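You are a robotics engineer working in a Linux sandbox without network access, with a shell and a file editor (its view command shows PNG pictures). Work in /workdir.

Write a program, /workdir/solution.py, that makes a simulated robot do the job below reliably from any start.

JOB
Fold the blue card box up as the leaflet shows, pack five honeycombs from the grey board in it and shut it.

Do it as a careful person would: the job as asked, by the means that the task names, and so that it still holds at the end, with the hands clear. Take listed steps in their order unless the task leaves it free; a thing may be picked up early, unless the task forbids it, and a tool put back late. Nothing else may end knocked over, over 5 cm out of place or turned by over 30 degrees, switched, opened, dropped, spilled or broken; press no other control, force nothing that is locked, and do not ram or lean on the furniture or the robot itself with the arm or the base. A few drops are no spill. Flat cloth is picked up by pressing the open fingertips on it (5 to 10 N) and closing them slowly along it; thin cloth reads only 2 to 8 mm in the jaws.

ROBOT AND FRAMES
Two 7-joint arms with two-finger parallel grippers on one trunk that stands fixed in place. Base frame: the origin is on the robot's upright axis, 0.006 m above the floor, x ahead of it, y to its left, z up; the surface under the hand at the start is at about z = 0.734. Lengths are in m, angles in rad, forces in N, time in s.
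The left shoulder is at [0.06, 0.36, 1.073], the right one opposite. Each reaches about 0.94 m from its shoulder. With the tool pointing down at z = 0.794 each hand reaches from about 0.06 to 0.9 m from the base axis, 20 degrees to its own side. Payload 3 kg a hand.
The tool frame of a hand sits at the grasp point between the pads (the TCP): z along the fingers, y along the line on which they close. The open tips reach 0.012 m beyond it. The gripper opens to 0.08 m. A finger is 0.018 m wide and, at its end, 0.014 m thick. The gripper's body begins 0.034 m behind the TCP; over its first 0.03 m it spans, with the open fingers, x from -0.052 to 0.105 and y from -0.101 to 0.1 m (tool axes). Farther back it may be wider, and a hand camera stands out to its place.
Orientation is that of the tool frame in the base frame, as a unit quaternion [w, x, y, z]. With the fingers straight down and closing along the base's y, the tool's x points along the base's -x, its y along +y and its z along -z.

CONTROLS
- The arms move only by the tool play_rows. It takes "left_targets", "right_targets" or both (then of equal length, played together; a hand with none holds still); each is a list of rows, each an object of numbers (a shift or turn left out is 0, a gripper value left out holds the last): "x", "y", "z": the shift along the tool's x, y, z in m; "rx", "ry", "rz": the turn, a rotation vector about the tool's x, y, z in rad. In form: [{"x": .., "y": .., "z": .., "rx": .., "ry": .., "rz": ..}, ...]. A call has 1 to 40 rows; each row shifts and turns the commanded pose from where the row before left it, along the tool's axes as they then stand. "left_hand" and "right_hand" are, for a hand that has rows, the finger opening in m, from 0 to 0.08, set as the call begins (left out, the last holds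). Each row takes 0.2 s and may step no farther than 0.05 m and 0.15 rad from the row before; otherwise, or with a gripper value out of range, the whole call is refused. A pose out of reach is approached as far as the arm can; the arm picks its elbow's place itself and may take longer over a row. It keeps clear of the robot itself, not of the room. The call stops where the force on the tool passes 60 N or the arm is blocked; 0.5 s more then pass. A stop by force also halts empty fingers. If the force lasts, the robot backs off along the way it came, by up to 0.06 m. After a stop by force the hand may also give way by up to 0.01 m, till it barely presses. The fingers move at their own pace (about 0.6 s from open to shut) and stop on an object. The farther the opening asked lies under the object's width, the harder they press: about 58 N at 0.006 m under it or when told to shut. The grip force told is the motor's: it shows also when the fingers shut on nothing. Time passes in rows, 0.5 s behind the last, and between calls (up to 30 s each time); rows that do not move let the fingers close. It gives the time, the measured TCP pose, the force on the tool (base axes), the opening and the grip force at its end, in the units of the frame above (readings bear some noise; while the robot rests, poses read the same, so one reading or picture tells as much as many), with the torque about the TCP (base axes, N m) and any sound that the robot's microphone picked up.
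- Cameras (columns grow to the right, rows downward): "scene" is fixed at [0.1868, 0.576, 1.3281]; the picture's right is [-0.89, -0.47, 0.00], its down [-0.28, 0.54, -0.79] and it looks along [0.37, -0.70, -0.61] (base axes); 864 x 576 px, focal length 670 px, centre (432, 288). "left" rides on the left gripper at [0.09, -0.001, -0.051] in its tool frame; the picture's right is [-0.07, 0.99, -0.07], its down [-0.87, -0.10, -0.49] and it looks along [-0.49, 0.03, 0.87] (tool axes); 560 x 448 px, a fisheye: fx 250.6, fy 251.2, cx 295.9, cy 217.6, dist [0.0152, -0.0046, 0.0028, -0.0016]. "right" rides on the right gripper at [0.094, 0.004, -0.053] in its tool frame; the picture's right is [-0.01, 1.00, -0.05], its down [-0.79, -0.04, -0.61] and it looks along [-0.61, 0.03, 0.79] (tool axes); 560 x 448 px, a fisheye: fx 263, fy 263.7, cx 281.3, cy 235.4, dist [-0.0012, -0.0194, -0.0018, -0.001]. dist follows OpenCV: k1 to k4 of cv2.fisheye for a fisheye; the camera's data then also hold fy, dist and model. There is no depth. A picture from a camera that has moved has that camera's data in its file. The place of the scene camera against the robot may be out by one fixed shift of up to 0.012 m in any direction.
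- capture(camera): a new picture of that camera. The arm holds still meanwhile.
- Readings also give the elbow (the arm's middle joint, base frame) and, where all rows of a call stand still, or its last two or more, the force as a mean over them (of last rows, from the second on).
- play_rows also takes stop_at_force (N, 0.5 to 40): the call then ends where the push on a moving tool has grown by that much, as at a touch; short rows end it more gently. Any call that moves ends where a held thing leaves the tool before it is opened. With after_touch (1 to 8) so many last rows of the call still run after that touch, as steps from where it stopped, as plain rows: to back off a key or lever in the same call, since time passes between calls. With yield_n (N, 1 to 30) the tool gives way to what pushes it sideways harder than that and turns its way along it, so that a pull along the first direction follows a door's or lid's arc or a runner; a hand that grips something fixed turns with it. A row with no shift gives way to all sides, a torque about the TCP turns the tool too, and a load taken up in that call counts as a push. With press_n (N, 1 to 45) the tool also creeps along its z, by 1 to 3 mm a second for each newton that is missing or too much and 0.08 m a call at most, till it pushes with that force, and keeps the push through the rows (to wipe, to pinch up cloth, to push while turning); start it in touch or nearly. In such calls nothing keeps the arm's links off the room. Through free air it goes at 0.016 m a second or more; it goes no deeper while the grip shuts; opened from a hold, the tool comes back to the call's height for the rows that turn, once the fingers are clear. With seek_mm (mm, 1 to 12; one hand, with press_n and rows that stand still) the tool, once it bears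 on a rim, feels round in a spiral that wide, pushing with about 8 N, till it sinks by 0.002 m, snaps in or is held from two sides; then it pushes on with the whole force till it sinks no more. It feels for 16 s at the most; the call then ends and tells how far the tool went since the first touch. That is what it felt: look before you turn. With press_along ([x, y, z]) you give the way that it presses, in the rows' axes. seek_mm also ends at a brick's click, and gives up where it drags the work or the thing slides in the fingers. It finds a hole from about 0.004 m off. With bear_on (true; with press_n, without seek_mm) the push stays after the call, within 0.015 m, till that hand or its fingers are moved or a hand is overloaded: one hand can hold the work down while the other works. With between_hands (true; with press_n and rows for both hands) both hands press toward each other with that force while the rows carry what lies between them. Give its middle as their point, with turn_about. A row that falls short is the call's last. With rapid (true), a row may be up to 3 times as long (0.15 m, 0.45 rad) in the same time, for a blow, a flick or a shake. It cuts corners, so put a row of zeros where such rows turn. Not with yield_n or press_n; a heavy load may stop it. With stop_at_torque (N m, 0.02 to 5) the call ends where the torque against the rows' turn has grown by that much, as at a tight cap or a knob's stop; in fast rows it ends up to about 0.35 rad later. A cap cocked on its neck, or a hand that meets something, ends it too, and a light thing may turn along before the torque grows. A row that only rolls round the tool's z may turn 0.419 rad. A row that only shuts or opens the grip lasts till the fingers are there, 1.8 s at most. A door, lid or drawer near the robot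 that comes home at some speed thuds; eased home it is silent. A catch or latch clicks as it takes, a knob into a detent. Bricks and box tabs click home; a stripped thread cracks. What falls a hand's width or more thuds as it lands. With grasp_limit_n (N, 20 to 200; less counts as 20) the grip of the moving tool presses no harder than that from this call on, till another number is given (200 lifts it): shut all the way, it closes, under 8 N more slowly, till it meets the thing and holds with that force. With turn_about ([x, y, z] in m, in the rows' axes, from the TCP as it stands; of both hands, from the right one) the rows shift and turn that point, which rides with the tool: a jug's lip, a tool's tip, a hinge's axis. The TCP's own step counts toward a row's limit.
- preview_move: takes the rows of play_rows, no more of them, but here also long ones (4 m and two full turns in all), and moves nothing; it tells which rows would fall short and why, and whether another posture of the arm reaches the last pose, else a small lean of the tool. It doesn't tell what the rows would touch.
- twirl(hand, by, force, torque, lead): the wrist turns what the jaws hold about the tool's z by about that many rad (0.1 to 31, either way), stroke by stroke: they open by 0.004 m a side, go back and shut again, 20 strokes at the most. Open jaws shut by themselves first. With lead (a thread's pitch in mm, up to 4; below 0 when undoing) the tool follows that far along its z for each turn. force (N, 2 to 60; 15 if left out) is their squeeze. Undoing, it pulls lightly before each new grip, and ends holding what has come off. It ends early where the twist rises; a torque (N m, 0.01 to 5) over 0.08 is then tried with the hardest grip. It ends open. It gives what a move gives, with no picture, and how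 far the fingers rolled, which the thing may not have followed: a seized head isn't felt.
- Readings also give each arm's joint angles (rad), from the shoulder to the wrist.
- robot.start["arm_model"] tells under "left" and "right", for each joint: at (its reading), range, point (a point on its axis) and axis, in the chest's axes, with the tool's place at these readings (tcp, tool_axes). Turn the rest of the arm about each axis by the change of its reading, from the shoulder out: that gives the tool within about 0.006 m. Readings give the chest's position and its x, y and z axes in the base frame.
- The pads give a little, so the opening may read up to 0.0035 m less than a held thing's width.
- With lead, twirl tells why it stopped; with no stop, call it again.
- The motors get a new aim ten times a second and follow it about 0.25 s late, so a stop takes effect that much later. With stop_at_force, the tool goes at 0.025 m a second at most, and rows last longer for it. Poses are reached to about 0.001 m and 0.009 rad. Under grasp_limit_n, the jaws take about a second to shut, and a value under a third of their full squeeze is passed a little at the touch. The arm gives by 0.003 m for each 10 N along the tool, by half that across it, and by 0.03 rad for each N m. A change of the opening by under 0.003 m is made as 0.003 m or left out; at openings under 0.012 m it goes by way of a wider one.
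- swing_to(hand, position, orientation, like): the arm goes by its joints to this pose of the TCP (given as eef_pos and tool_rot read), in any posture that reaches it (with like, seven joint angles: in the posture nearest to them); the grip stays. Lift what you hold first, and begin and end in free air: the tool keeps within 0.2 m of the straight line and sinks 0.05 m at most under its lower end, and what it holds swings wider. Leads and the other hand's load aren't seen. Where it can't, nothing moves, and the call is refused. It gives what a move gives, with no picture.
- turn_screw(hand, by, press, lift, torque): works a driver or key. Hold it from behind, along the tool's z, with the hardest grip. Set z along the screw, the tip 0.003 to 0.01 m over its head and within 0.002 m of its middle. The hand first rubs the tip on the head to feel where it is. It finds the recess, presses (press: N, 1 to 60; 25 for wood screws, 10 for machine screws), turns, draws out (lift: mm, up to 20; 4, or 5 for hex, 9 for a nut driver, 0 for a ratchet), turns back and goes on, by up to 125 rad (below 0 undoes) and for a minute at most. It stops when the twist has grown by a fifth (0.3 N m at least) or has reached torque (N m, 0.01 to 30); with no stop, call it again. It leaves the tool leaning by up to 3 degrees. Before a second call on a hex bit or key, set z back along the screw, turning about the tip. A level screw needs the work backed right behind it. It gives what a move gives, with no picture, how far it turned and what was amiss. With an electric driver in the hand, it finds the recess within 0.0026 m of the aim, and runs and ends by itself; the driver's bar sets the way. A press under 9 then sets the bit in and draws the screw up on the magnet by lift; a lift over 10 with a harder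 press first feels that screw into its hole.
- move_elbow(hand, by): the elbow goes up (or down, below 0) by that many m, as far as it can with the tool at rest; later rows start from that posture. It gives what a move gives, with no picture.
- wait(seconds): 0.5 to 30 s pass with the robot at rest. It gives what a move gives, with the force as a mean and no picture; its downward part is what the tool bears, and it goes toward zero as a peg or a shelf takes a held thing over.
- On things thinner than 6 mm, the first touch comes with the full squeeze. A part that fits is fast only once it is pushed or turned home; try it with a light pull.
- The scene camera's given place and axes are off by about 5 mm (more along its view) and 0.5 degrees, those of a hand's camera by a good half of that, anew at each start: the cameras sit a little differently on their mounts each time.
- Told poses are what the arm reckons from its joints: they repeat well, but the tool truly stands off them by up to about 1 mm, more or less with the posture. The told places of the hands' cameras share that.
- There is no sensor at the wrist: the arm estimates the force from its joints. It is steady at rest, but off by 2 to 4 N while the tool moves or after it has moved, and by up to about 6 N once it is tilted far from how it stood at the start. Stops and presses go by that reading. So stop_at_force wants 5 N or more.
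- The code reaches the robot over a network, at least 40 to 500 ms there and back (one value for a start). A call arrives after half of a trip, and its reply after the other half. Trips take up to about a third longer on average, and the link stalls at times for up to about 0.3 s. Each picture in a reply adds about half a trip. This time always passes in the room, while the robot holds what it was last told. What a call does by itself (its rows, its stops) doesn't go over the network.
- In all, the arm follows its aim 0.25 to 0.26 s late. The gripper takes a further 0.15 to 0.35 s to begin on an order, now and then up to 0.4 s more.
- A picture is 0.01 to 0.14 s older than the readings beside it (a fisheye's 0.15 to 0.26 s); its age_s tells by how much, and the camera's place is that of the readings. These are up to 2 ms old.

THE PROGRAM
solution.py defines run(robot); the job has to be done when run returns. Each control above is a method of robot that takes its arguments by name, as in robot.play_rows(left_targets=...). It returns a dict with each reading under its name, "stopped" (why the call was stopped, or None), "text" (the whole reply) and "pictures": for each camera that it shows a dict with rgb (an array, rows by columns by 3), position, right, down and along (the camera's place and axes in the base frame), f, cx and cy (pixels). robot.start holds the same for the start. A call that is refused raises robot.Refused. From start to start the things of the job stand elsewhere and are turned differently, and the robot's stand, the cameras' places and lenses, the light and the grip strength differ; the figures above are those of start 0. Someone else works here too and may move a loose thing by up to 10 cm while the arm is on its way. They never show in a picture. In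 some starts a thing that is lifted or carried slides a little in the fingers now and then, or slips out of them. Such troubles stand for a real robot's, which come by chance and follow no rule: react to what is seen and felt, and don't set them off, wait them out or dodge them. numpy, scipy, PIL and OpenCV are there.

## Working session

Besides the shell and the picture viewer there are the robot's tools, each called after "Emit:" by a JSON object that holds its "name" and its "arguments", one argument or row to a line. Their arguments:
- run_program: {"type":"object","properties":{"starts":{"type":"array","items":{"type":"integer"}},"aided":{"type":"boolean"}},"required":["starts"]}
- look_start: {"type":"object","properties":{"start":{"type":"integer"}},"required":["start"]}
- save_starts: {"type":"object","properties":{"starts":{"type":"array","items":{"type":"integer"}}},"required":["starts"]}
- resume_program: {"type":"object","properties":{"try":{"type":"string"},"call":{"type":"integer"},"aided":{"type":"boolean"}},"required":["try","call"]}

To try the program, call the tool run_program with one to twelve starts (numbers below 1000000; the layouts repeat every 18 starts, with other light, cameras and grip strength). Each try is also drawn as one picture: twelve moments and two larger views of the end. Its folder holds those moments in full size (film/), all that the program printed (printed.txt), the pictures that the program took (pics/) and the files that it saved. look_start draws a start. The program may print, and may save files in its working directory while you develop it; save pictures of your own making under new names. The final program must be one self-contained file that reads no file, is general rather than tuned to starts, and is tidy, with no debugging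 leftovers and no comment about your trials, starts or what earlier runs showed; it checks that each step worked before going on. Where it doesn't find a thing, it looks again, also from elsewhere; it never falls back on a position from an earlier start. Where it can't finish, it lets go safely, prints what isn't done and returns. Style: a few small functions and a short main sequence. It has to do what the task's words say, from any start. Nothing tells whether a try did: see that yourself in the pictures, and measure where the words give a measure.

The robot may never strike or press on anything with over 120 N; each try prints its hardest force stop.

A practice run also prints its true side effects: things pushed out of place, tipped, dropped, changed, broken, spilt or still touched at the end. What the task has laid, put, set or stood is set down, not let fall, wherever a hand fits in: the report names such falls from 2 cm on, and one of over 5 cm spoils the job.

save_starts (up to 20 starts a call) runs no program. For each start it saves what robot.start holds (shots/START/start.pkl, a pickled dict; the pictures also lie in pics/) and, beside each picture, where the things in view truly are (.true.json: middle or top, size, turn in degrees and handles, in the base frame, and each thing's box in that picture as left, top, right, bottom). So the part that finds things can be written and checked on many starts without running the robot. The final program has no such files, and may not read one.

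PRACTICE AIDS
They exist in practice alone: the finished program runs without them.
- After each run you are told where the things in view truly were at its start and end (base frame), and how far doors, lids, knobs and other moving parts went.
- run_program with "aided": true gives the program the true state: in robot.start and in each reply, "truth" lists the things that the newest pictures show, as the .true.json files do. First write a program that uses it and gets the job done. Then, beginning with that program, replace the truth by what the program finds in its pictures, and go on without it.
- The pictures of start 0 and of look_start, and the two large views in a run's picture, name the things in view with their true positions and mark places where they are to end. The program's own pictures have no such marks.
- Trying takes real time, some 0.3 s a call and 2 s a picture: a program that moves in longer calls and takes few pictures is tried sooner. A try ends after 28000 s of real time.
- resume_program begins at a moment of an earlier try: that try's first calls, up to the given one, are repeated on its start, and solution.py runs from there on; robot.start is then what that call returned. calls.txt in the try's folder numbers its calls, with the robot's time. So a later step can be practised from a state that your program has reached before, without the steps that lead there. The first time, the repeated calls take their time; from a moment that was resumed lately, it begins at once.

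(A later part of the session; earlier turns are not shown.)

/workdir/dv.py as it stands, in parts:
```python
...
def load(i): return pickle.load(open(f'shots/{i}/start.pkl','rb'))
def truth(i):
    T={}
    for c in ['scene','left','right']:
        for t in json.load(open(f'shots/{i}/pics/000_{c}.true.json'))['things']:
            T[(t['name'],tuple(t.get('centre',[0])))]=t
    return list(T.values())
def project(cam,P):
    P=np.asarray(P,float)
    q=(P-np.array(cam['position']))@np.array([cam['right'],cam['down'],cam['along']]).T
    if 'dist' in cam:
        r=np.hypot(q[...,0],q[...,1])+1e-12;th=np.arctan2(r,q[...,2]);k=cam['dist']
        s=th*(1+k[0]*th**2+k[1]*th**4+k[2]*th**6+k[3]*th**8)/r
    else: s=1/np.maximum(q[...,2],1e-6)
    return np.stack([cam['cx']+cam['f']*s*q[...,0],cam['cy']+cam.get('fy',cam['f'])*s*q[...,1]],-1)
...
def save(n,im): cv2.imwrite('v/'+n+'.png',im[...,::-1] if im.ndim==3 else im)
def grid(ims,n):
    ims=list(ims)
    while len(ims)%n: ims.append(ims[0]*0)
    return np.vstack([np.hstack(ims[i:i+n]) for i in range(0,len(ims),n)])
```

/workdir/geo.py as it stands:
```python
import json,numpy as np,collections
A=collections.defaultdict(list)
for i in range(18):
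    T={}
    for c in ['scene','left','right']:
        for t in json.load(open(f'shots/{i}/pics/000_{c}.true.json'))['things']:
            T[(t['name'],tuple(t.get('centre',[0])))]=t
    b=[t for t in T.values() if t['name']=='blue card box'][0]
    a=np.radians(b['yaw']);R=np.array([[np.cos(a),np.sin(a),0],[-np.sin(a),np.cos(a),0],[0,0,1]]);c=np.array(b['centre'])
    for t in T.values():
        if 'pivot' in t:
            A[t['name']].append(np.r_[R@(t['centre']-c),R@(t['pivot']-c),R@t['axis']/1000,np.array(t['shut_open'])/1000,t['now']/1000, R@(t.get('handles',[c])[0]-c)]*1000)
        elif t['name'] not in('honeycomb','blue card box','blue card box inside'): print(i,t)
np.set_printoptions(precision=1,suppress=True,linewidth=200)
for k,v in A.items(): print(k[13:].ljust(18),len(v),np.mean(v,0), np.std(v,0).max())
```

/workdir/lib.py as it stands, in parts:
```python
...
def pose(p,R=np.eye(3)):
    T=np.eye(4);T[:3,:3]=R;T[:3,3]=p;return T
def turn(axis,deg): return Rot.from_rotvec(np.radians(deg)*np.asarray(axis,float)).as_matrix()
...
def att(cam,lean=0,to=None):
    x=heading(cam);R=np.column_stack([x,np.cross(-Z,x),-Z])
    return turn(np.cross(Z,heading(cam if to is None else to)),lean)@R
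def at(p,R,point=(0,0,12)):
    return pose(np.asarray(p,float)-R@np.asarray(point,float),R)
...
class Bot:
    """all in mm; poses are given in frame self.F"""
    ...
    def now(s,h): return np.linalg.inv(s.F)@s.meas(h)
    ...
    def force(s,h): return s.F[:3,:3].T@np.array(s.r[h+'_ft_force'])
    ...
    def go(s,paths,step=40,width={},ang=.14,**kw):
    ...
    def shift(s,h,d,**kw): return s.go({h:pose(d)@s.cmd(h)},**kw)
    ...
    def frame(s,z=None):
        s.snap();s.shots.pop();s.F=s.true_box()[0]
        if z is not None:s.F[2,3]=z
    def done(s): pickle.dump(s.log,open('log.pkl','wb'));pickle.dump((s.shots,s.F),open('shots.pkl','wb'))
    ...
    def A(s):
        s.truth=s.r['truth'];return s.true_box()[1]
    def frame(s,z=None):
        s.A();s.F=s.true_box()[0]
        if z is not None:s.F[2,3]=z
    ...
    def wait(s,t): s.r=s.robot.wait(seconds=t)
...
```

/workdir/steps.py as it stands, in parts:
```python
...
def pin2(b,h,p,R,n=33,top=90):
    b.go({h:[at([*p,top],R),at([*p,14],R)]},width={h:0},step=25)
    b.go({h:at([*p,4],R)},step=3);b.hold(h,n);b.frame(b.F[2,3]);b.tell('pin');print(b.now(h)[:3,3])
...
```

Emit:
{"name": "resume_program", "arguments": {
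  "try": "029_start11",
  "call": 127,
  "aided": true
}}

```text
start 11: the program ran to its end; ended at 269 s after 10 calls; force stops 0; side effects: none; picture: runs/030_start11/film.png
truly, at the start (base frame, m): blue card box middle [0.438, 0.039, 0.744], turned -85.0 degrees; honeycomb middle [0.52, -0.158, 0.771], turned -161.0 degrees; blue card box inside top [0.44, 0.039, 0.746], turned -85.0 degrees; honeycomb middle [0.473, -0.211, 0.771], turned -80.0 degrees; honeycomb middle [0.615, -0.244, 0.771], turned -127.0 degrees; honeycomb middle [0.526, -0.228, 0.771], turned -164.0 degrees; honeycomb middle [0.57, -0.295, 0.771], turned 159.0 degrees; blue card box left back ear middle [0.528, 0.15, 0.744], turned to 0.0 degrees (shut 90.0, open 0.0); blue card box back wall middle [0.537, 0.047, 0.744], turned to -0.0 degrees (shut 90.0, open 0.0); blue card box left lid wing middle [0.626, 0.148, 0.744], turned to 0.0 degrees (shut 90.0, open 0.0); blue card box lid middle [0.631, 0.054, 0.744], turned to 0.0 degrees (shut 90.0, open 0.0); blue card box left side middle [0.43, 0.142, 0.744], turned to 0.0 degrees (shut 90.0, open 0.0); blue card box right back ear middle [0.545, -0.057, 0.744], turned to 0.0 degrees (shut 90.0, open 0.0); blue card box right lid wing middle [0.641, -0.039, 0.744], turned to 0.0 degrees (shut 90.0, open 0.0); blue card box lid flap middle [0.72, 0.061, 0.744], turned to 0.0 degrees (shut 90.0, open 0.0); blue card box right side middle [0.447, -0.065, 0.744], turned to 0.0 degrees (shut 90.0, open 0.0)
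truly, at the end (base frame, m): blue card box middle [0.494, 0.086, 0.744], turned -85.0 degrees; honeycomb middle [0.52, -0.158, 0.771], turned -161.0 degrees; blue card box inside top [0.495, 0.086, 0.746], turned -85.0 degrees; honeycomb middle [0.473, -0.211, 0.771], turned -80.0 degrees; honeycomb middle [0.615, -0.244, 0.771], turned -127.0 degrees; honeycomb middle [0.526, -0.228, 0.771], turned -164.0 degrees; honeycomb middle [0.57, -0.295, 0.771], turned 159.0 degrees; blue card box wall top middle [0.42, 0.08, 0.791], turned to 70.5 degrees (shut 90.0, open 0.0); blue card box inner wall middle [0.425, 0.08, 0.769], turned to 106.1 degrees (shut 90.0, open 0.0); blue card box front wall middle [0.417, 0.079, 0.767], turned to 89.5 degrees (shut 90.0, open 0.0); blue card box right front ear middle [0.425, 0.027, 0.767], turned to 89.6 degrees (shut 90.0, open 0.0); blue card box left side middle [0.487, 0.167, 0.767], turned to 89.7 degrees (shut 90.0, open 0.0); blue card box left back ear middle [0.564, 0.149, 0.767], turned to 84.7 degrees (shut 90.0, open 0.0); blue card box right side middle [0.501, 0.005, 0.767], turned to 89.6 degrees (shut 90.0, open 0.0); blue card box back wall middle [0.592, 0.095, 0.744], turned to -0.0 degrees (shut 90.0, open 0.0); blue card box right back ear middle [0.576, 0.036, 0.767], turned to 80.5 degrees (shut 90.0, open 0.0)
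truly, parts that move: blue card box left back ear turns from 90 (shut) to 0 (open) degrees: 0 at the start, 0 to 84.9 on the way, 84.7 at the end; blue card box back wall turns from 90 (shut) to 0 (open) degrees: -0 at the start, -0 to -0 on the way, -0 at the end; blue card box left lid wing turns from 90 (shut) to 0 (open) degrees: 0 at the start, 0 to 0 on the way, 0 at the end; blue card box lid turns from 90 (shut) to 0 (open) degrees: 0 at the start, 0 to 0 on the way, 0 at the end; blue card box left side turns from 90 (shut) to 0 (open) degrees: 0 at the start, 0 to 90 on the way, 89.7 at the end; blue card box right back ear turns from 90 (shut) to 0 (open) degrees: 0 at the start, 0 to 80.7 on the way, 80.5 at the end; blue card box right lid wing turns from 90 (shut) to 0 (open) degrees: 0 at the start, 0 to 0 on the way, 0 at the end; blue card box lid flap turns from 90 (shut) to 0 (open) degrees: 0 at the start, 0 to 0 on the way, 0 at the end
51.8 (90 70 107 F0,0,0)49.6 (90 70 107 F0,0,0)48.8 (90 70 107 F2,0,3)48.3 (90 71 106 F2,1,7)47.9 (90 71 106 F4,0,11)47.5 (90 71 106 F4,-2,13)46.7 (90 71 106 F6,-2,18)0 open box [ 0.  0. -1.] 0 0 LS=90 RS=90 FW=90 WT=70 IW=106 LBE=85 RBE=80 | F [0.2 0.5 0.3] [ 2.1  0.4 -1.7]
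```

```bash
cd /workdir && python3 geo.py | grep -E "wall|flap"; python3 -c "
from dv import *
from lib import *
def rect(cam,F,u0,u1,v0,v1,z,res):
    U,V=np.meshgrid(np.arange(u0,u1,res),np.arange(v1,v0,-res));P=(np.stack([U,V,U*0+z],-1)@F[:3,:3].T+F[:3,3])/1000
    uv=project(cam,P).astype(np.float32);im=cv2.remap(np.asarray(cam['rgb']),uv[...,0],uv[...,1],cv2.INTER_CUBIC)
    im=(255*(im/255.)**.6).astype(np.uint8)
    for v in (-76.5,-70,-60,-121.7,-128.4,-171.9):cv2.line(im,(0,int((v1-v)/res)),(40,int((v1-v)/res)),(255,0,0),1)
    return im
L=[]
for i in 1,8:
    d=load(i);b=[t for t in truth(i) if t['name']=='blue card box'][0];F=pose(np.array(b['centre'])*1000,turn(Z,b['yaw']))
    L.append(rect(d['pictures']['left'],F,-100,100,-185,-45,1.5,.3))
S,F=pickle.load(open('runs/030_start11/shots.pkl','rb'));S2,_=pickle.load(open('runs/024_start11/shots.pkl','rb'))
for im in S[0]['rgb'][150:400,130:488],S2[2]['rgb'][150:400,50:408]:L.append(cv2.resize((255*(im/255.)**.5).astype(np.uint8),L[0].shape[1::-1],interpolation=cv2.INTER_CUBIC))
save('a',grid(L,2))
"
```

```text
 back wall         17 [ 0.1 99.   0.  -0.  76.4  0.   1.  -0.   0.  90.   0.   0.   0.   0.   0. ] 0.6252912538623494
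 front wall        15 [ -0.  -99.4   0.    0.  -76.7   0.   -1.    0.    0.   90.    0.    0.    0.    0.    0. ] 0.6565636816057968
 wall top          12 [  -0.1 -125.3    0.    -0.  -121.8    0.    -1.     0.     0.    90.     0.     0.     0.     0.     0. ] 0.7592054374706682
 lid flap          4 [  0.9 282.8   0.    0.6 264.5   0.    1.   -0.    0.   90.    0.    0.    0.9 293.7   0. ] 2.27985017673881
 inner wall        9 [   0.  -150.9    0.     0.3 -128.4    0.    -1.     0.     0.    90.     0.     0.     0.2 -164.8    0. ] 0.7252028716995523
```

View /workdir/v/a.png

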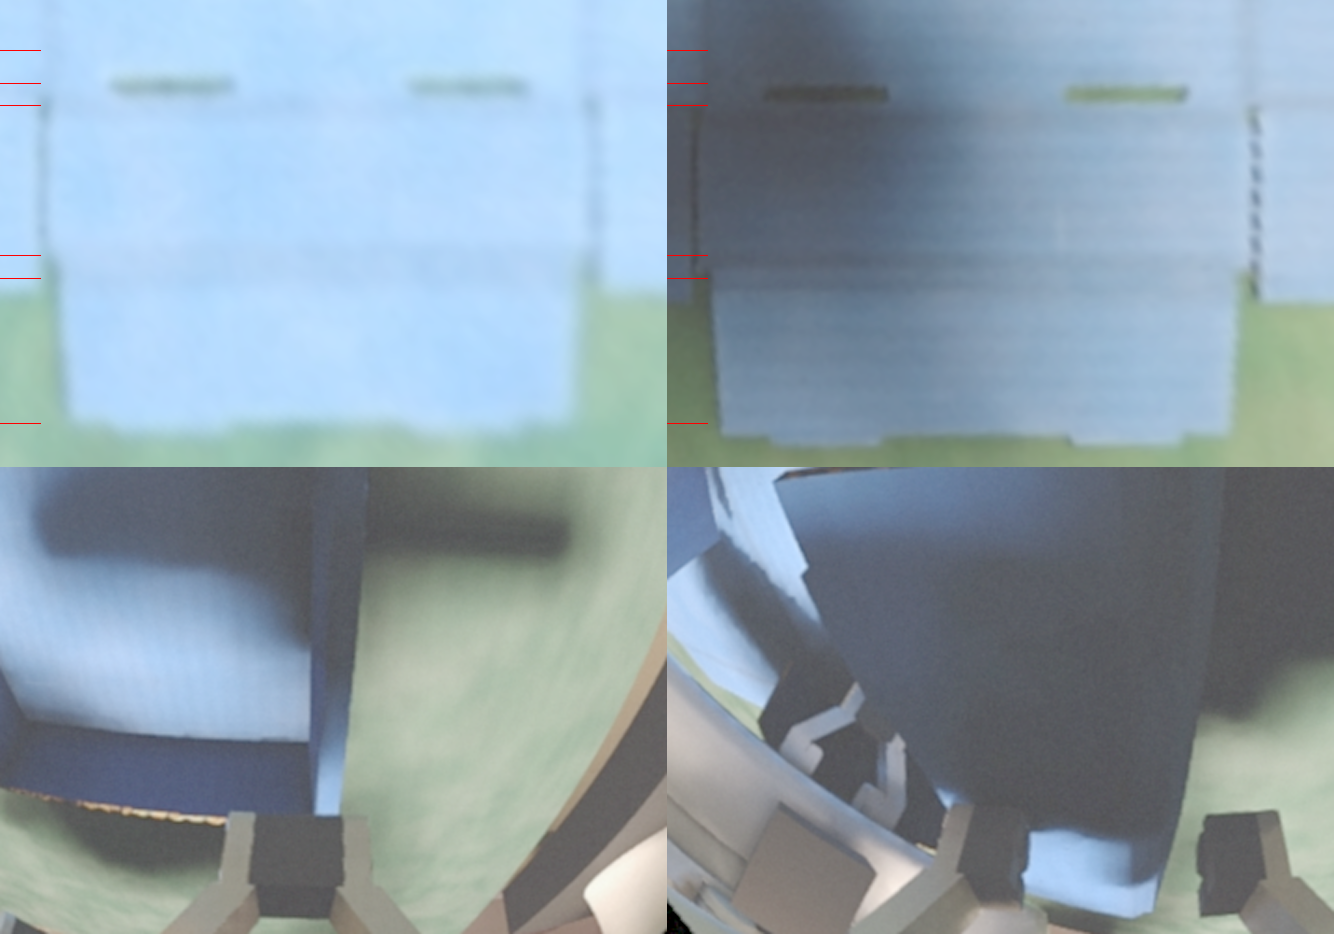

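```bash
cd /workdir && python3 -c "
import pickle,glob,re
S=set()
for f in sorted(glob.glob('runs/0[23]*/log.pkl')):
  for r,a in pickle.load(open(f,'rb')):
    for l in r['text'].split('\n'):
        k=re.sub(r'left|right|[-0-9.]','',l)[:28]
        if k not in S and '[' not in l[:45]:S.add(k);print(f[5:8],r['t'],l[:140])
"; tail -1 runs/030_start11/calls.txt
cat > solution.py <<'E'
import sys;sys.path.insert(0,'/workdir')
from steps import *
def run(robot):
    b=Bot(robot);b.frame(743.2);h='right';ks='FW','WT','IW'
    P=lambda t:print(t,[b.A()[k] for k in ks],b.force(h))
    P(0);b.wait(20);P(20)
    pin2(b,'left',(-42,32),att(135,11));R=att(0,6)
    b.go({h:[at([0,-48,80],R),at([0,-48,38],R)]},step=15,width={h:0})
    for k in range(8):b.shift(h,[0,-2,0],step=2);P(round(b.now(h)[1,3]))
    b.shift(h,[0,35,0],step=5);P('back');b.wait(2);P('2s')
    b.done()
E
```

```text
021 3.3 t: 3.3
021 3.3 left_width: 0.0801
021 3.3 left_gripper_force: 0.1
021 3.3 left joints allow a turn about the tool's z of: [2.618, -3.142]
021 7.5 stopped in row 4 (right hand): the force on the tool changed by as much as was asked; the commanded pose now lies on the row's line, as far 
021 9.1 right_still pressing with: 28
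021 150.0 the right forearm leant on something, up to 30 N
021 151.8 hardest press of base, trunk or arm so far: 36 N
021 155.0 the left wrist leant on something, up to 32 N
021 155.0 stops so far: 1
021 160.9 left hand out of reach, approached as far as the arm can: row 1 (row 1: the arm would meet the other arm; short by 0.013 m and 0.0 rad)
021 172.8 stops so far: 4, the hardest at 94 N
137 269.2 s capture
```

Emit:
{"name": "resume_program", "arguments": {
  "try": "030_start11",
  "call": 137,
  "aided": true
}}

```text
start 11: the program ran to its end; ended at 312 s after 15 calls; force stops 1, the hardest at 79 N; side effects: cake box is still touched; picture: runs/031_start11/film.png
truly, at the start (base frame, m): blue card box middle [0.438, 0.039, 0.744], turned -85.0 degrees; honeycomb middle [0.52, -0.158, 0.771], turned -161.0 degrees; blue card box inside top [0.44, 0.039, 0.746], turned -85.0 degrees; honeycomb middle [0.473, -0.211, 0.771], turned -80.0 degrees; honeycomb middle [0.615, -0.244, 0.771], turned -127.0 degrees; honeycomb middle [0.526, -0.228, 0.771], turned -164.0 degrees; honeycomb middle [0.57, -0.295, 0.771], turned 159.0 degrees; blue card box left back ear middle [0.528, 0.15, 0.744], turned to 0.0 degrees (shut 90.0, open 0.0); blue card box back wall middle [0.537, 0.047, 0.744], turned to -0.0 degrees (shut 90.0, open 0.0); blue card box left lid wing middle [0.626, 0.148, 0.744], turned to 0.0 degrees (shut 90.0, open 0.0); blue card box lid middle [0.631, 0.054, 0.744], turned to 0.0 degrees (shut 90.0, open 0.0); blue card box left side middle [0.43, 0.142, 0.744], turned to 0.0 degrees (shut 90.0, open 0.0); blue card box right back ear middle [0.545, -0.057, 0.744], turned to 0.0 degrees (shut 90.0, open 0.0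); blue card box right lid wing middle [0.641, -0.039, 0.744], turned to 0.0 degrees (shut 90.0, open 0.0); blue card box lid flap middle [0.72, 0.061, 0.744], turned to 0.0 degrees (shut 90.0, open 0.0); blue card box right side middle [0.447, -0.065, 0.744], turned to 0.0 degrees (shut 90.0, open 0.0)
truly, at the end (base frame, m): blue card box middle [0.495, 0.087, 0.744], turned -85.0 degrees; honeycomb middle [0.52, -0.158, 0.771], turned -161.0 degrees; blue card box inside top [0.497, 0.087, 0.746], turned -85.0 degrees; honeycomb middle [0.473, -0.211, 0.771], turned -80.0 degrees; honeycomb middle [0.615, -0.244, 0.771], turned -127.0 degrees; honeycomb middle [0.526, -0.228, 0.771], turned -164.0 degrees; honeycomb middle [0.57, -0.295, 0.771], turned 159.0 degrees; blue card box left back ear middle [0.565, 0.15, 0.767], turned to 84.7 degrees (shut 90.0, open 0.0); blue card box wall top middle [0.422, 0.081, 0.791], turned to 70.1 degrees (shut 90.0, open 0.0); blue card box left side middle [0.488, 0.169, 0.767], turned to 89.5 degrees (shut 90.0, open 0.0); blue card box inner wall middle [0.426, 0.081, 0.769], turned to 105.8 degrees (shut 90.0, open 0.0); blue card box front wall middle [0.419, 0.081, 0.767], turned to 89.5 degrees (shut 90.0, open 0.0); blue card box right front ear middle [0.427, 0.028, 0.767], turned to 89.6 degrees (shut 90.0, open 0.0); blue card box back wall middle [0.594, 0.096, 0.744], turned to 0.0 degrees (shut 90.0, open 0.0); blue card box right side middle [0.502, 0.006, 0.767], turned to 89.4 degrees (shut 90.0, open 0.0); blue card box right back ear middle [0.577, 0.038, 0.767], turned to 80.4 degrees (shut 90.0, open 0.0)
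truly, parts that move: blue card box left back ear turns from 90 (shut) to 0 (open) degrees: 0 at the start, 0 to 84.7 on the way, 84.7 at the end; blue card box back wall turns from 90 (shut) to 0 (open) degrees: -0 at the start, -0 to 0.1 on the way, 0 at the end; blue card box left lid wing turns from 90 (shut) to 0 (open) degrees: 0 at the start, 0 to 0 on the way, 0 at the end; blue card box lid turns from 90 (shut) to 0 (open) degrees: 0 at the start, 0 to 0 on the way, 0 at the end; blue card box left side turns from 90 (shut) to 0 (open) degrees: 0 at the start, 0 to 89.7 on the way, 89.5 at the end; blue card box right back ear turns from 90 (shut) to 0 (open) degrees: 0 at the start, 0 to 80.5 on the way, 80.4 at the end; blue card box right lid wing turns from 90 (shut) to 0 (open) degrees: 0 at the start, 0 to 0 on the way, 0 at the end; blue card box lid flap turns from 90 (shut) to 0 (open) degrees: 0 at the start, 0 to 0 on the way, 0 at the end
0 [89.5, 70.5, 106.1] [ 2.   0.9 -2.8]
20 [89.5, 70.5, 106.1] [ 1.8  0.9 -2.7]
  close 290.2 (-5, 'l7', 'hand') 0
  close 292.6 (3, 'l7', 'hand') 0
  close 294.2 (4, 'l7', 'hand') 0
 pin box [ 0.   0.  -0.7] 0 0 LS=90 RS=90 FW=90 WT=70 IW=106 LBE=85 RBE=80 RFE=90 | F [ 1.3  2.8 32.9] [ 0.5  0.7 -0.2]
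[-43.5  32.9  16.1]
  close 295.9 (-3, 'hand', 'palm') 0
  STOP 297.8 stopped in row 5 (right hand): the force on the tool passed its limit at 79 N (the readings are from after the
  close 297.8 (3, 'l7', 'hand') 0
-51 [89.5, 70.1, 106.2] [1.2 1.6 2. ]
  close 299.6 (4, 'l7', 'hand') 0
-53 [89.5, 70.1, 106.2] [0.8 1.7 1.1]
  close 300.6 (5, 'l7', 'hand') 0
-54 [89.5, 70.1, 106.2] [ 1.2 -0.   2.1]
  close 301.7 (4, 'l7', 'hand') 0
-57 [89.5, 70.1, 106.1] [-1.7  1.2  0.1]
  close 302.9 (6, 'l7', 'hand') 0
-59 [89.5, 70.1, 106.1] [2.3 2.3 1.3]
  close 303.9 (7, 'l7', 'hand') 0
-61 [89.5, 70.1, 106.1] [-0.6  3.9  1.9]
  close 305.0 (8, 'l7', 'hand') 0
-62 [89.5, 70.1, 106.1] [-0.5  2.5  1.7]
  close 306.0 (8, 'l7', 'hand') 0
-64 [89.5, 70.1, 106.0] [ 0.7  0.3 -0.3]
  close 307.0 (-8, 'hand', 'palm') 0
back [89.5, 70.1, 105.9] [ 4.  -8.5 -0.1]
2s [89.5, 70.1, 105.8] [ 3.8 -8.  -0.4]
```

```bash
cd /workdir
cat > solution.py <<'E'
import sys;sys.path.insert(0,'/workdir')
from steps import *
def run(robot):
    b=Bot(robot);b.frame(743.2);h='right';ks='FW','WT','IW'
    P=lambda t:print(t,[b.A()[k] for k in ks],b.force(h))
    pin2(b,'left',(-50,190),att(180,11));R=att(0,0)
    b.go({h:[at([0,-48,80],R),at([0,-48,40],R)]},step=15,width={h:0})
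    for k in range(7):b.shift(h,[0,-2.5,0],step=2);P(round(b.now(h)[1,3]))
    b.shift(h,[0,35,0],step=5);P('back');b.wait(2);P('2s')
    b.done()
E
```

```text
(no output)
```

Emit:
{"name": "resume_program", "arguments": {
  "try": "030_start11",
  "call": 137,
  "aided": true
}}

```text
start 11: the program ran to its end; ended at 292 s after 13 calls; force stops 0; side effects: cake box lid is still touched; picture: runs/032_start11/film.png
truly, at the start (base frame, m): blue card box middle [0.438, 0.039, 0.744], turned -85.0 degrees; honeycomb middle [0.52, -0.158, 0.771], turned -161.0 degrees; blue card box inside top [0.44, 0.039, 0.746], turned -85.0 degrees; honeycomb middle [0.473, -0.211, 0.771], turned -80.0 degrees; honeycomb middle [0.615, -0.244, 0.771], turned -127.0 degrees; honeycomb middle [0.526, -0.228, 0.771], turned -164.0 degrees; honeycomb middle [0.57, -0.295, 0.771], turned 159.0 degrees; blue card box left back ear middle [0.528, 0.15, 0.744], turned to 0.0 degrees (shut 90.0, open 0.0); blue card box back wall middle [0.537, 0.047, 0.744], turned to -0.0 degrees (shut 90.0, open 0.0); blue card box left lid wing middle [0.626, 0.148, 0.744], turned to 0.0 degrees (shut 90.0, open 0.0); blue card box lid middle [0.631, 0.054, 0.744], turned to 0.0 degrees (shut 90.0, open 0.0); blue card box left side middle [0.43, 0.142, 0.744], turned to 0.0 degrees (shut 90.0, open 0.0); blue card box right back ear middle [0.545, -0.057, 0.744], turned to 0.0 degrees (shut 90.0, open 0.0); blue card box right lid wing middle [0.641, -0.039, 0.744], turned to 0.0 degrees (shut 90.0, open 0.0); blue card box lid flap middle [0.72, 0.061, 0.744], turned to 0.0 degrees (shut 90.0, open 0.0); blue card box right side middle [0.447, -0.065, 0.744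], turned to 0.0 degrees (shut 90.0, open 0.0)
truly, at the end (base frame, m): blue card box middle [0.493, 0.086, 0.745], turned -85.0 degrees; honeycomb middle [0.52, -0.158, 0.771], turned -161.0 degrees; blue card box inside top [0.495, 0.086, 0.746], turned -85.0 degrees; honeycomb middle [0.473, -0.211, 0.771], turned -80.0 degrees; honeycomb middle [0.615, -0.244, 0.771], turned -127.0 degrees; honeycomb middle [0.526, -0.228, 0.771], turned -164.0 degrees; honeycomb middle [0.57, -0.295, 0.771], turned 159.0 degrees; blue card box left lid wing middle [0.681, 0.197, 0.744], turned to 0.2 degrees (shut 90.0, open 0.0); blue card box inner wall middle [0.415, 0.079, 0.79], turned to 63.4 degrees (shut 90.0, open 0.0); blue card box lid middle [0.686, 0.103, 0.744], turned to 0.5 degrees (shut 90.0, open 0.0); blue card box front wall middle [0.404, 0.078, 0.763], turned to 54.4 degrees (shut 90.0, open 0.0); blue card box wall top middle [0.392, 0.077, 0.784], turned to 55.6 degrees (shut 90.0, open 0.0); blue card box right front ear middle [0.423, 0.026, 0.768], turned to 86.2 degrees (shut 90.0, open 0.0); blue card box left front ear middle [0.414, 0.133, 0.768], turned to 86.2 degrees (shut 90.0, open 0.0); blue card box right side middle [0.501, 0.004, 0.767], turned to 88.3 degrees (shut 90.0, open 0.0); blue card box left side middle [0.486, 0.168, 0.767], turned to 88.3 degrees (shut 90.0, open 0.0)
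truly, parts that move: blue card box left back ear turns from 90 (shut) to 0 (open) degrees: 0 at the start, 0 to 84.7 on the way, 84.7 at the end; blue card box back wall turns from 90 (shut) to 0 (open) degrees: -0 at the start, -5.2 to -0 on the way, -0.7 at the end; blue card box left lid wing turns from 90 (shut) to 0 (open) degrees: 0 at the start, 0 to 0.2 on the way, 0.2 at the end; blue card box lid turns from 90 (shut) to 0 (open) degrees: 0 at the start, 0 to 4 on the way, 0.5 at the end; blue card box left side turns from 90 (shut) to 0 (open) degrees: 0 at the start, 0 to 89.7 on the way, 88.3 at the end; blue card box right back ear turns from 90 (shut) to 0 (open) degrees: 0 at the start, 0 to 80.5 on the way, 80.5 at the end; blue card box right lid wing turns from 90 (shut) to 0 (open) degrees: 0 at the start, 0 to 0 on the way, 0 at the end; blue card box lid flap turns from 90 (shut) to 0 (open) degrees: 0 at the start, 0 to 0.1 on the way, 0.1 at the end
 pin box [ 0.   0.  -0.7] 0 0 FW=90 WT=70 IW=106 LBE=85 RFE=90 | F [ 0.5  3.  31.9] [-1.5  1.   0.5]
[-52.2 189.4  16.1]
-51 [89.5, 70.3, 105.7] [0.3 1.9 0.2]
-53 [89.5, 70.3, 105.5] [ 0.1 -0.5 -0.8]
-55 [89.5, 70.3, 105.4] [ 0.3  1.3 -2. ]
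-56 [86.6, 71.0, 78.3] [-0.3  3.7  3.8]
-57 [86.2, 70.9, 76.1] [-1.7  9.4  2.5]
-57 [86.0, 70.2, 75.7] [-1.8 14.2  3.2]
-58 [85.7, 68.9, 75.6] [-3.9 19.1  2.4]
back [54.4, 55.7, 63.5] [ 1.7 -2.1  0.9]
2s [54.4, 55.6, 63.4] [ 1.8 -2.2  1. ]
```

```bash
cd /workdir && ls && cat lib.py
```

```text
__pycache__
dv.py
geo.py
kin.py
lg.py
lib.py
off.py
pics
runs
shots
show.py
solution.py
start0
steps.py
t1.py
t2.py
t3.py
t4.py
t5.py
v
import numpy as np, cv2, pickle, kin
from scipy.spatial.transform import Rotation as Rot
np.set_printoptions(precision=1,suppress=True,linewidth=200)
HANDS=('left','right')
def pose(p,R=np.eye(3)):
    T=np.eye(4);T[:3,:3]=R;T[:3,3]=p;return T
def turn(axis,deg): return Rot.from_rotvec(np.radians(deg)*np.asarray(axis,float)).as_matrix()
def heading(deg): return np.array([np.cos(np.radians(deg)),np.sin(np.radians(deg)),0])
Z=np.array([0,0,1.])
def att(cam,lean=0,to=None):
    x=heading(cam);R=np.column_stack([x,np.cross(-Z,x),-Z])
    return turn(np.cross(Z,heading(cam if to is None else to)),lean)@R
def at(p,R,point=(0,0,12)):
    return pose(np.asarray(p,float)-R@np.asarray(point,float),R)
def blend(A,B,s):
    r=Rot.from_matrix(A[:3,:3].T@B[:3,:3]).as_rotvec()
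    return pose(A[:3,3]*(1-s)+B[:3,3]*s,A[:3,:3]@Rot.from_rotvec(r*s).as_matrix())
def gap(A,B):
    return np.linalg.norm(A[:3,3]-B[:3,3]),Rot.from_matrix(A[:3,:3].T@B[:3,:3]).magnitude()
SH={'left side':'LS','right side':'RS','back wall':'BW','front wall':'FW','wall top':'WT','inner wall':'IW','lid':'LID','lid flap':'FLAP','left lid wing':'LW','right lid wing':'RW','left back ear':'LBE','right back ear':'RBE','left front ear':'LFE','right front ear':'RFE'}
class Bot:
    """all in mm; poses are given in frame self.F"""
    def __init__(s,robot):
        s.robot=robot;s.r=dict(robot.start);s.F=np.eye(4);s.aim={h:s.meas(h) for h in HANDS};s.shots=[];s.arms={h:kin.Arm(s.r if 'arm_model' in s.r else pickle.load(open('/workdir/shots/11/start.pkl','rb')),h) for h in HANDS};s.log=[]
    def meas(s,h):
        return pose(np.array(s.r[h+'_eef_pos'])*1000,Rot.from_quat(s.r[h+'_tool_rot'],scalar_first=True).as_matrix())
    def now(s,h): return np.linalg.inv(s.F)@s.meas(h)
    def cmd(s,h): return np.linalg.inv(s.F)@s.aim[h]
    def force(s,h): return s.F[:3,:3].T@np.array(s.r[h+'_ft_force'])
    def sync(s,*hs):
        for h in hs or HANDS: s.aim[h]=s.meas(h)
    def go(s,paths,step=40,width={},ang=.14,**kw):
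        paths={h:[s.aim[h]]+[s.F@T for T in np.reshape(p,(-1,4,4))] for h,p in paths.items()}
        n=max(map(len,paths.values()))
        for p in paths.values(): p+= [p[-1]]*(n-len(p))
        fine={h:[p[0]] for h,p in paths.items()}
        for i in range(n-1):
            k=max(int(np.ceil(max(d/step,a/ang,1e-3))) for d,a in (gap(p[i],p[i+1]) for p in paths.values()))
            for h,p in paths.items(): fine[h]+=[blend(p[i],p[i+1],(j+1)/k) for j in range(k)]
        N=len(next(iter(fine.values())))-1
        q={h:s.r[h+'_joint angles'] for h in HANDS};cs=[];es=[]
        for i in sorted({*range(3,N,3),N}):
            for h in fine:q[h],e=s.arms[h].ik(fine[h][i],q[h]);es.append(e)
            cs.append(kin.clearance(s.arms,q))
        if min(cs)[0]<10 or max(es)>2:print('  close',s.r['t'],min(cs),round(max(es)))
        for i in range(0,N,40):
            a=dict(kw)
            for h,p in fine.items():
                rows=[]
                for A,B in zip(p[i:i+40],p[i+1:i+41]):
                    D=np.linalg.inv(A)@B
                    rows.append(dict(zip(('x','y','z','rx','ry','rz'),map(float,np.r_[D[:3,3]/1000,Rot.from_matrix(D[:3,:3]).as_rotvec()]))))
                a[h+'_targets']=rows;s.aim[h]=B
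                if h in width:a[h+'_hand']=width[h]/1000
            s.r=s.robot.play_rows(**a)
            ex={k:v for k,v in s.r.items() if not any(w in k for w in('eef','tool_rot','ft_force','torque','width','gripper_force','joint','elbow','chest','text','truth','pictures','stopped','mean force','still press','stops so far')) and k!='t'}
            if ex: print('  extra',ex)
            s.log.append((dict(s.r),dict(s.aim)));c=kin.clearance(s.arms,{h:s.r[h+'_joint angles'] for h in HANDS})
            if any('out of reach' in k for k in ex):s.sync(*paths);return False
            if s.r['stopped']:
                if 'as much as was asked' not in s.r['stopped']: print('  STOP',s.r['t'],s.r['stopped'][:110])
                s.sync(*paths);return False
        return True
    def shift(s,h,d,**kw): return s.go({h:pose(d)@s.cmd(h)},**kw)
    def touch(s,h,depth=30,f=6):
        s.shift(h,[0,0,-depth],step=3,stop_at_force=f)
    def snap(s,*cams):
        for c in cams or ['scene']:
            r=s.robot.capture(camera=c);s.shots.append(r['pictures'][c]);s.truth=r.get('truth')
        return r['pictures'][c]
    def true_box(s):
        T={t['name'][14:]:t for t in s.truth if t['name'].startswith('blue')}
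        b=T[''];c=np.array(b['centre'])*1000;yaw=b['yaw']
        return pose(c-[0,0,1.5],turn(Z,yaw)),{SH[k]:t['now'] for k,t in T.items() if 'now' in t},b['tilt']
    def tell(s,tag,*cams):
        s.snap(*cams);B,A,tilt=s.true_box();D=np.linalg.inv(s.F)@B
        print(len(s.shots)-1,tag,'box',D[:3,3],round(np.degrees(np.arctan2(D[1,0],D[0,0]))),tilt,' '.join(f'{k}={A[k]:.0f}' for k in SH.values() if abs(A.get(k,0))>.5),'| F',s.force('left'),s.force('right'))
    def frame(s,z=None):
        s.snap();s.shots.pop();s.F=s.true_box()[0]
        if z is not None:s.F[2,3]=z
    def done(s): pickle.dump(s.log,open('log.pkl','wb'));pickle.dump((s.shots,s.F),open('shots.pkl','wb'))
    def hold(s,h,n=15):
        d=s.aim[h][:3,:3].T@-Z
        s.go({h:[s.cmd(h)]*4},press_n=n,bear_on=True,press_along=list(map(float,d)));s.sync(h)
    def A(s):
        s.truth=s.r['truth'];return s.true_box()[1]
    def frame(s,z=None):
        s.A();s.F=s.true_box()[0]
        if z is not None:s.F[2,3]=z
    def tell(s,tag,*cams):
        if cams:s.snap(*cams)
        A=s.A();B,A,tilt=s.true_box();D=np.linalg.inv(s.F)@B
        print(len(s.shots)-1 if cams else '',tag,'box',D[:3,3],round(np.degrees(np.arctan2(D[1,0],D[0,0]))),tilt,' '.join(f'{k}={A[k]:.0f}' for k in SH.values() if abs(A.get(k,0))>.5),'| F',s.force('left'),s.force('right'))
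    def hold(s,h,n=15):
        d=np.array([60,360*(1 if h=='left' else -1),0])-s.aim[h][:3,3]*[1,1,0];d=.3*d/np.linalg.norm(d)-Z
        d=s.aim[h][:3,:3].T@d/np.linalg.norm(d)
        s.go({h:[s.cmd(h)]*4},press_n=n,bear_on=True,press_along=list(map(float,d)));s.sync(h)
    def wait(s,t): s.r=s.robot.wait(seconds=t)
    def dev(s,h): return s.now(h)[:3,3]-s.cmd(h)[:3,3]
    def swing(s,h,T,like=(-.8,1.2,1.3,2.3,-1.45,1.15,-.2)):
        T=s.F@T
        s.r=s.robot.swing_to(hand=h,position=list(map(float,T[:3,3]/1000)),orientation=list(map(float,Rot.from_matrix(T[:3,:3]).as_quat(scalar_first=True))),like=list(like));s.aim[h]=T
        print('swing',s.r['t'],s.r['stopped'],gap(T,s.meas(h)))
```

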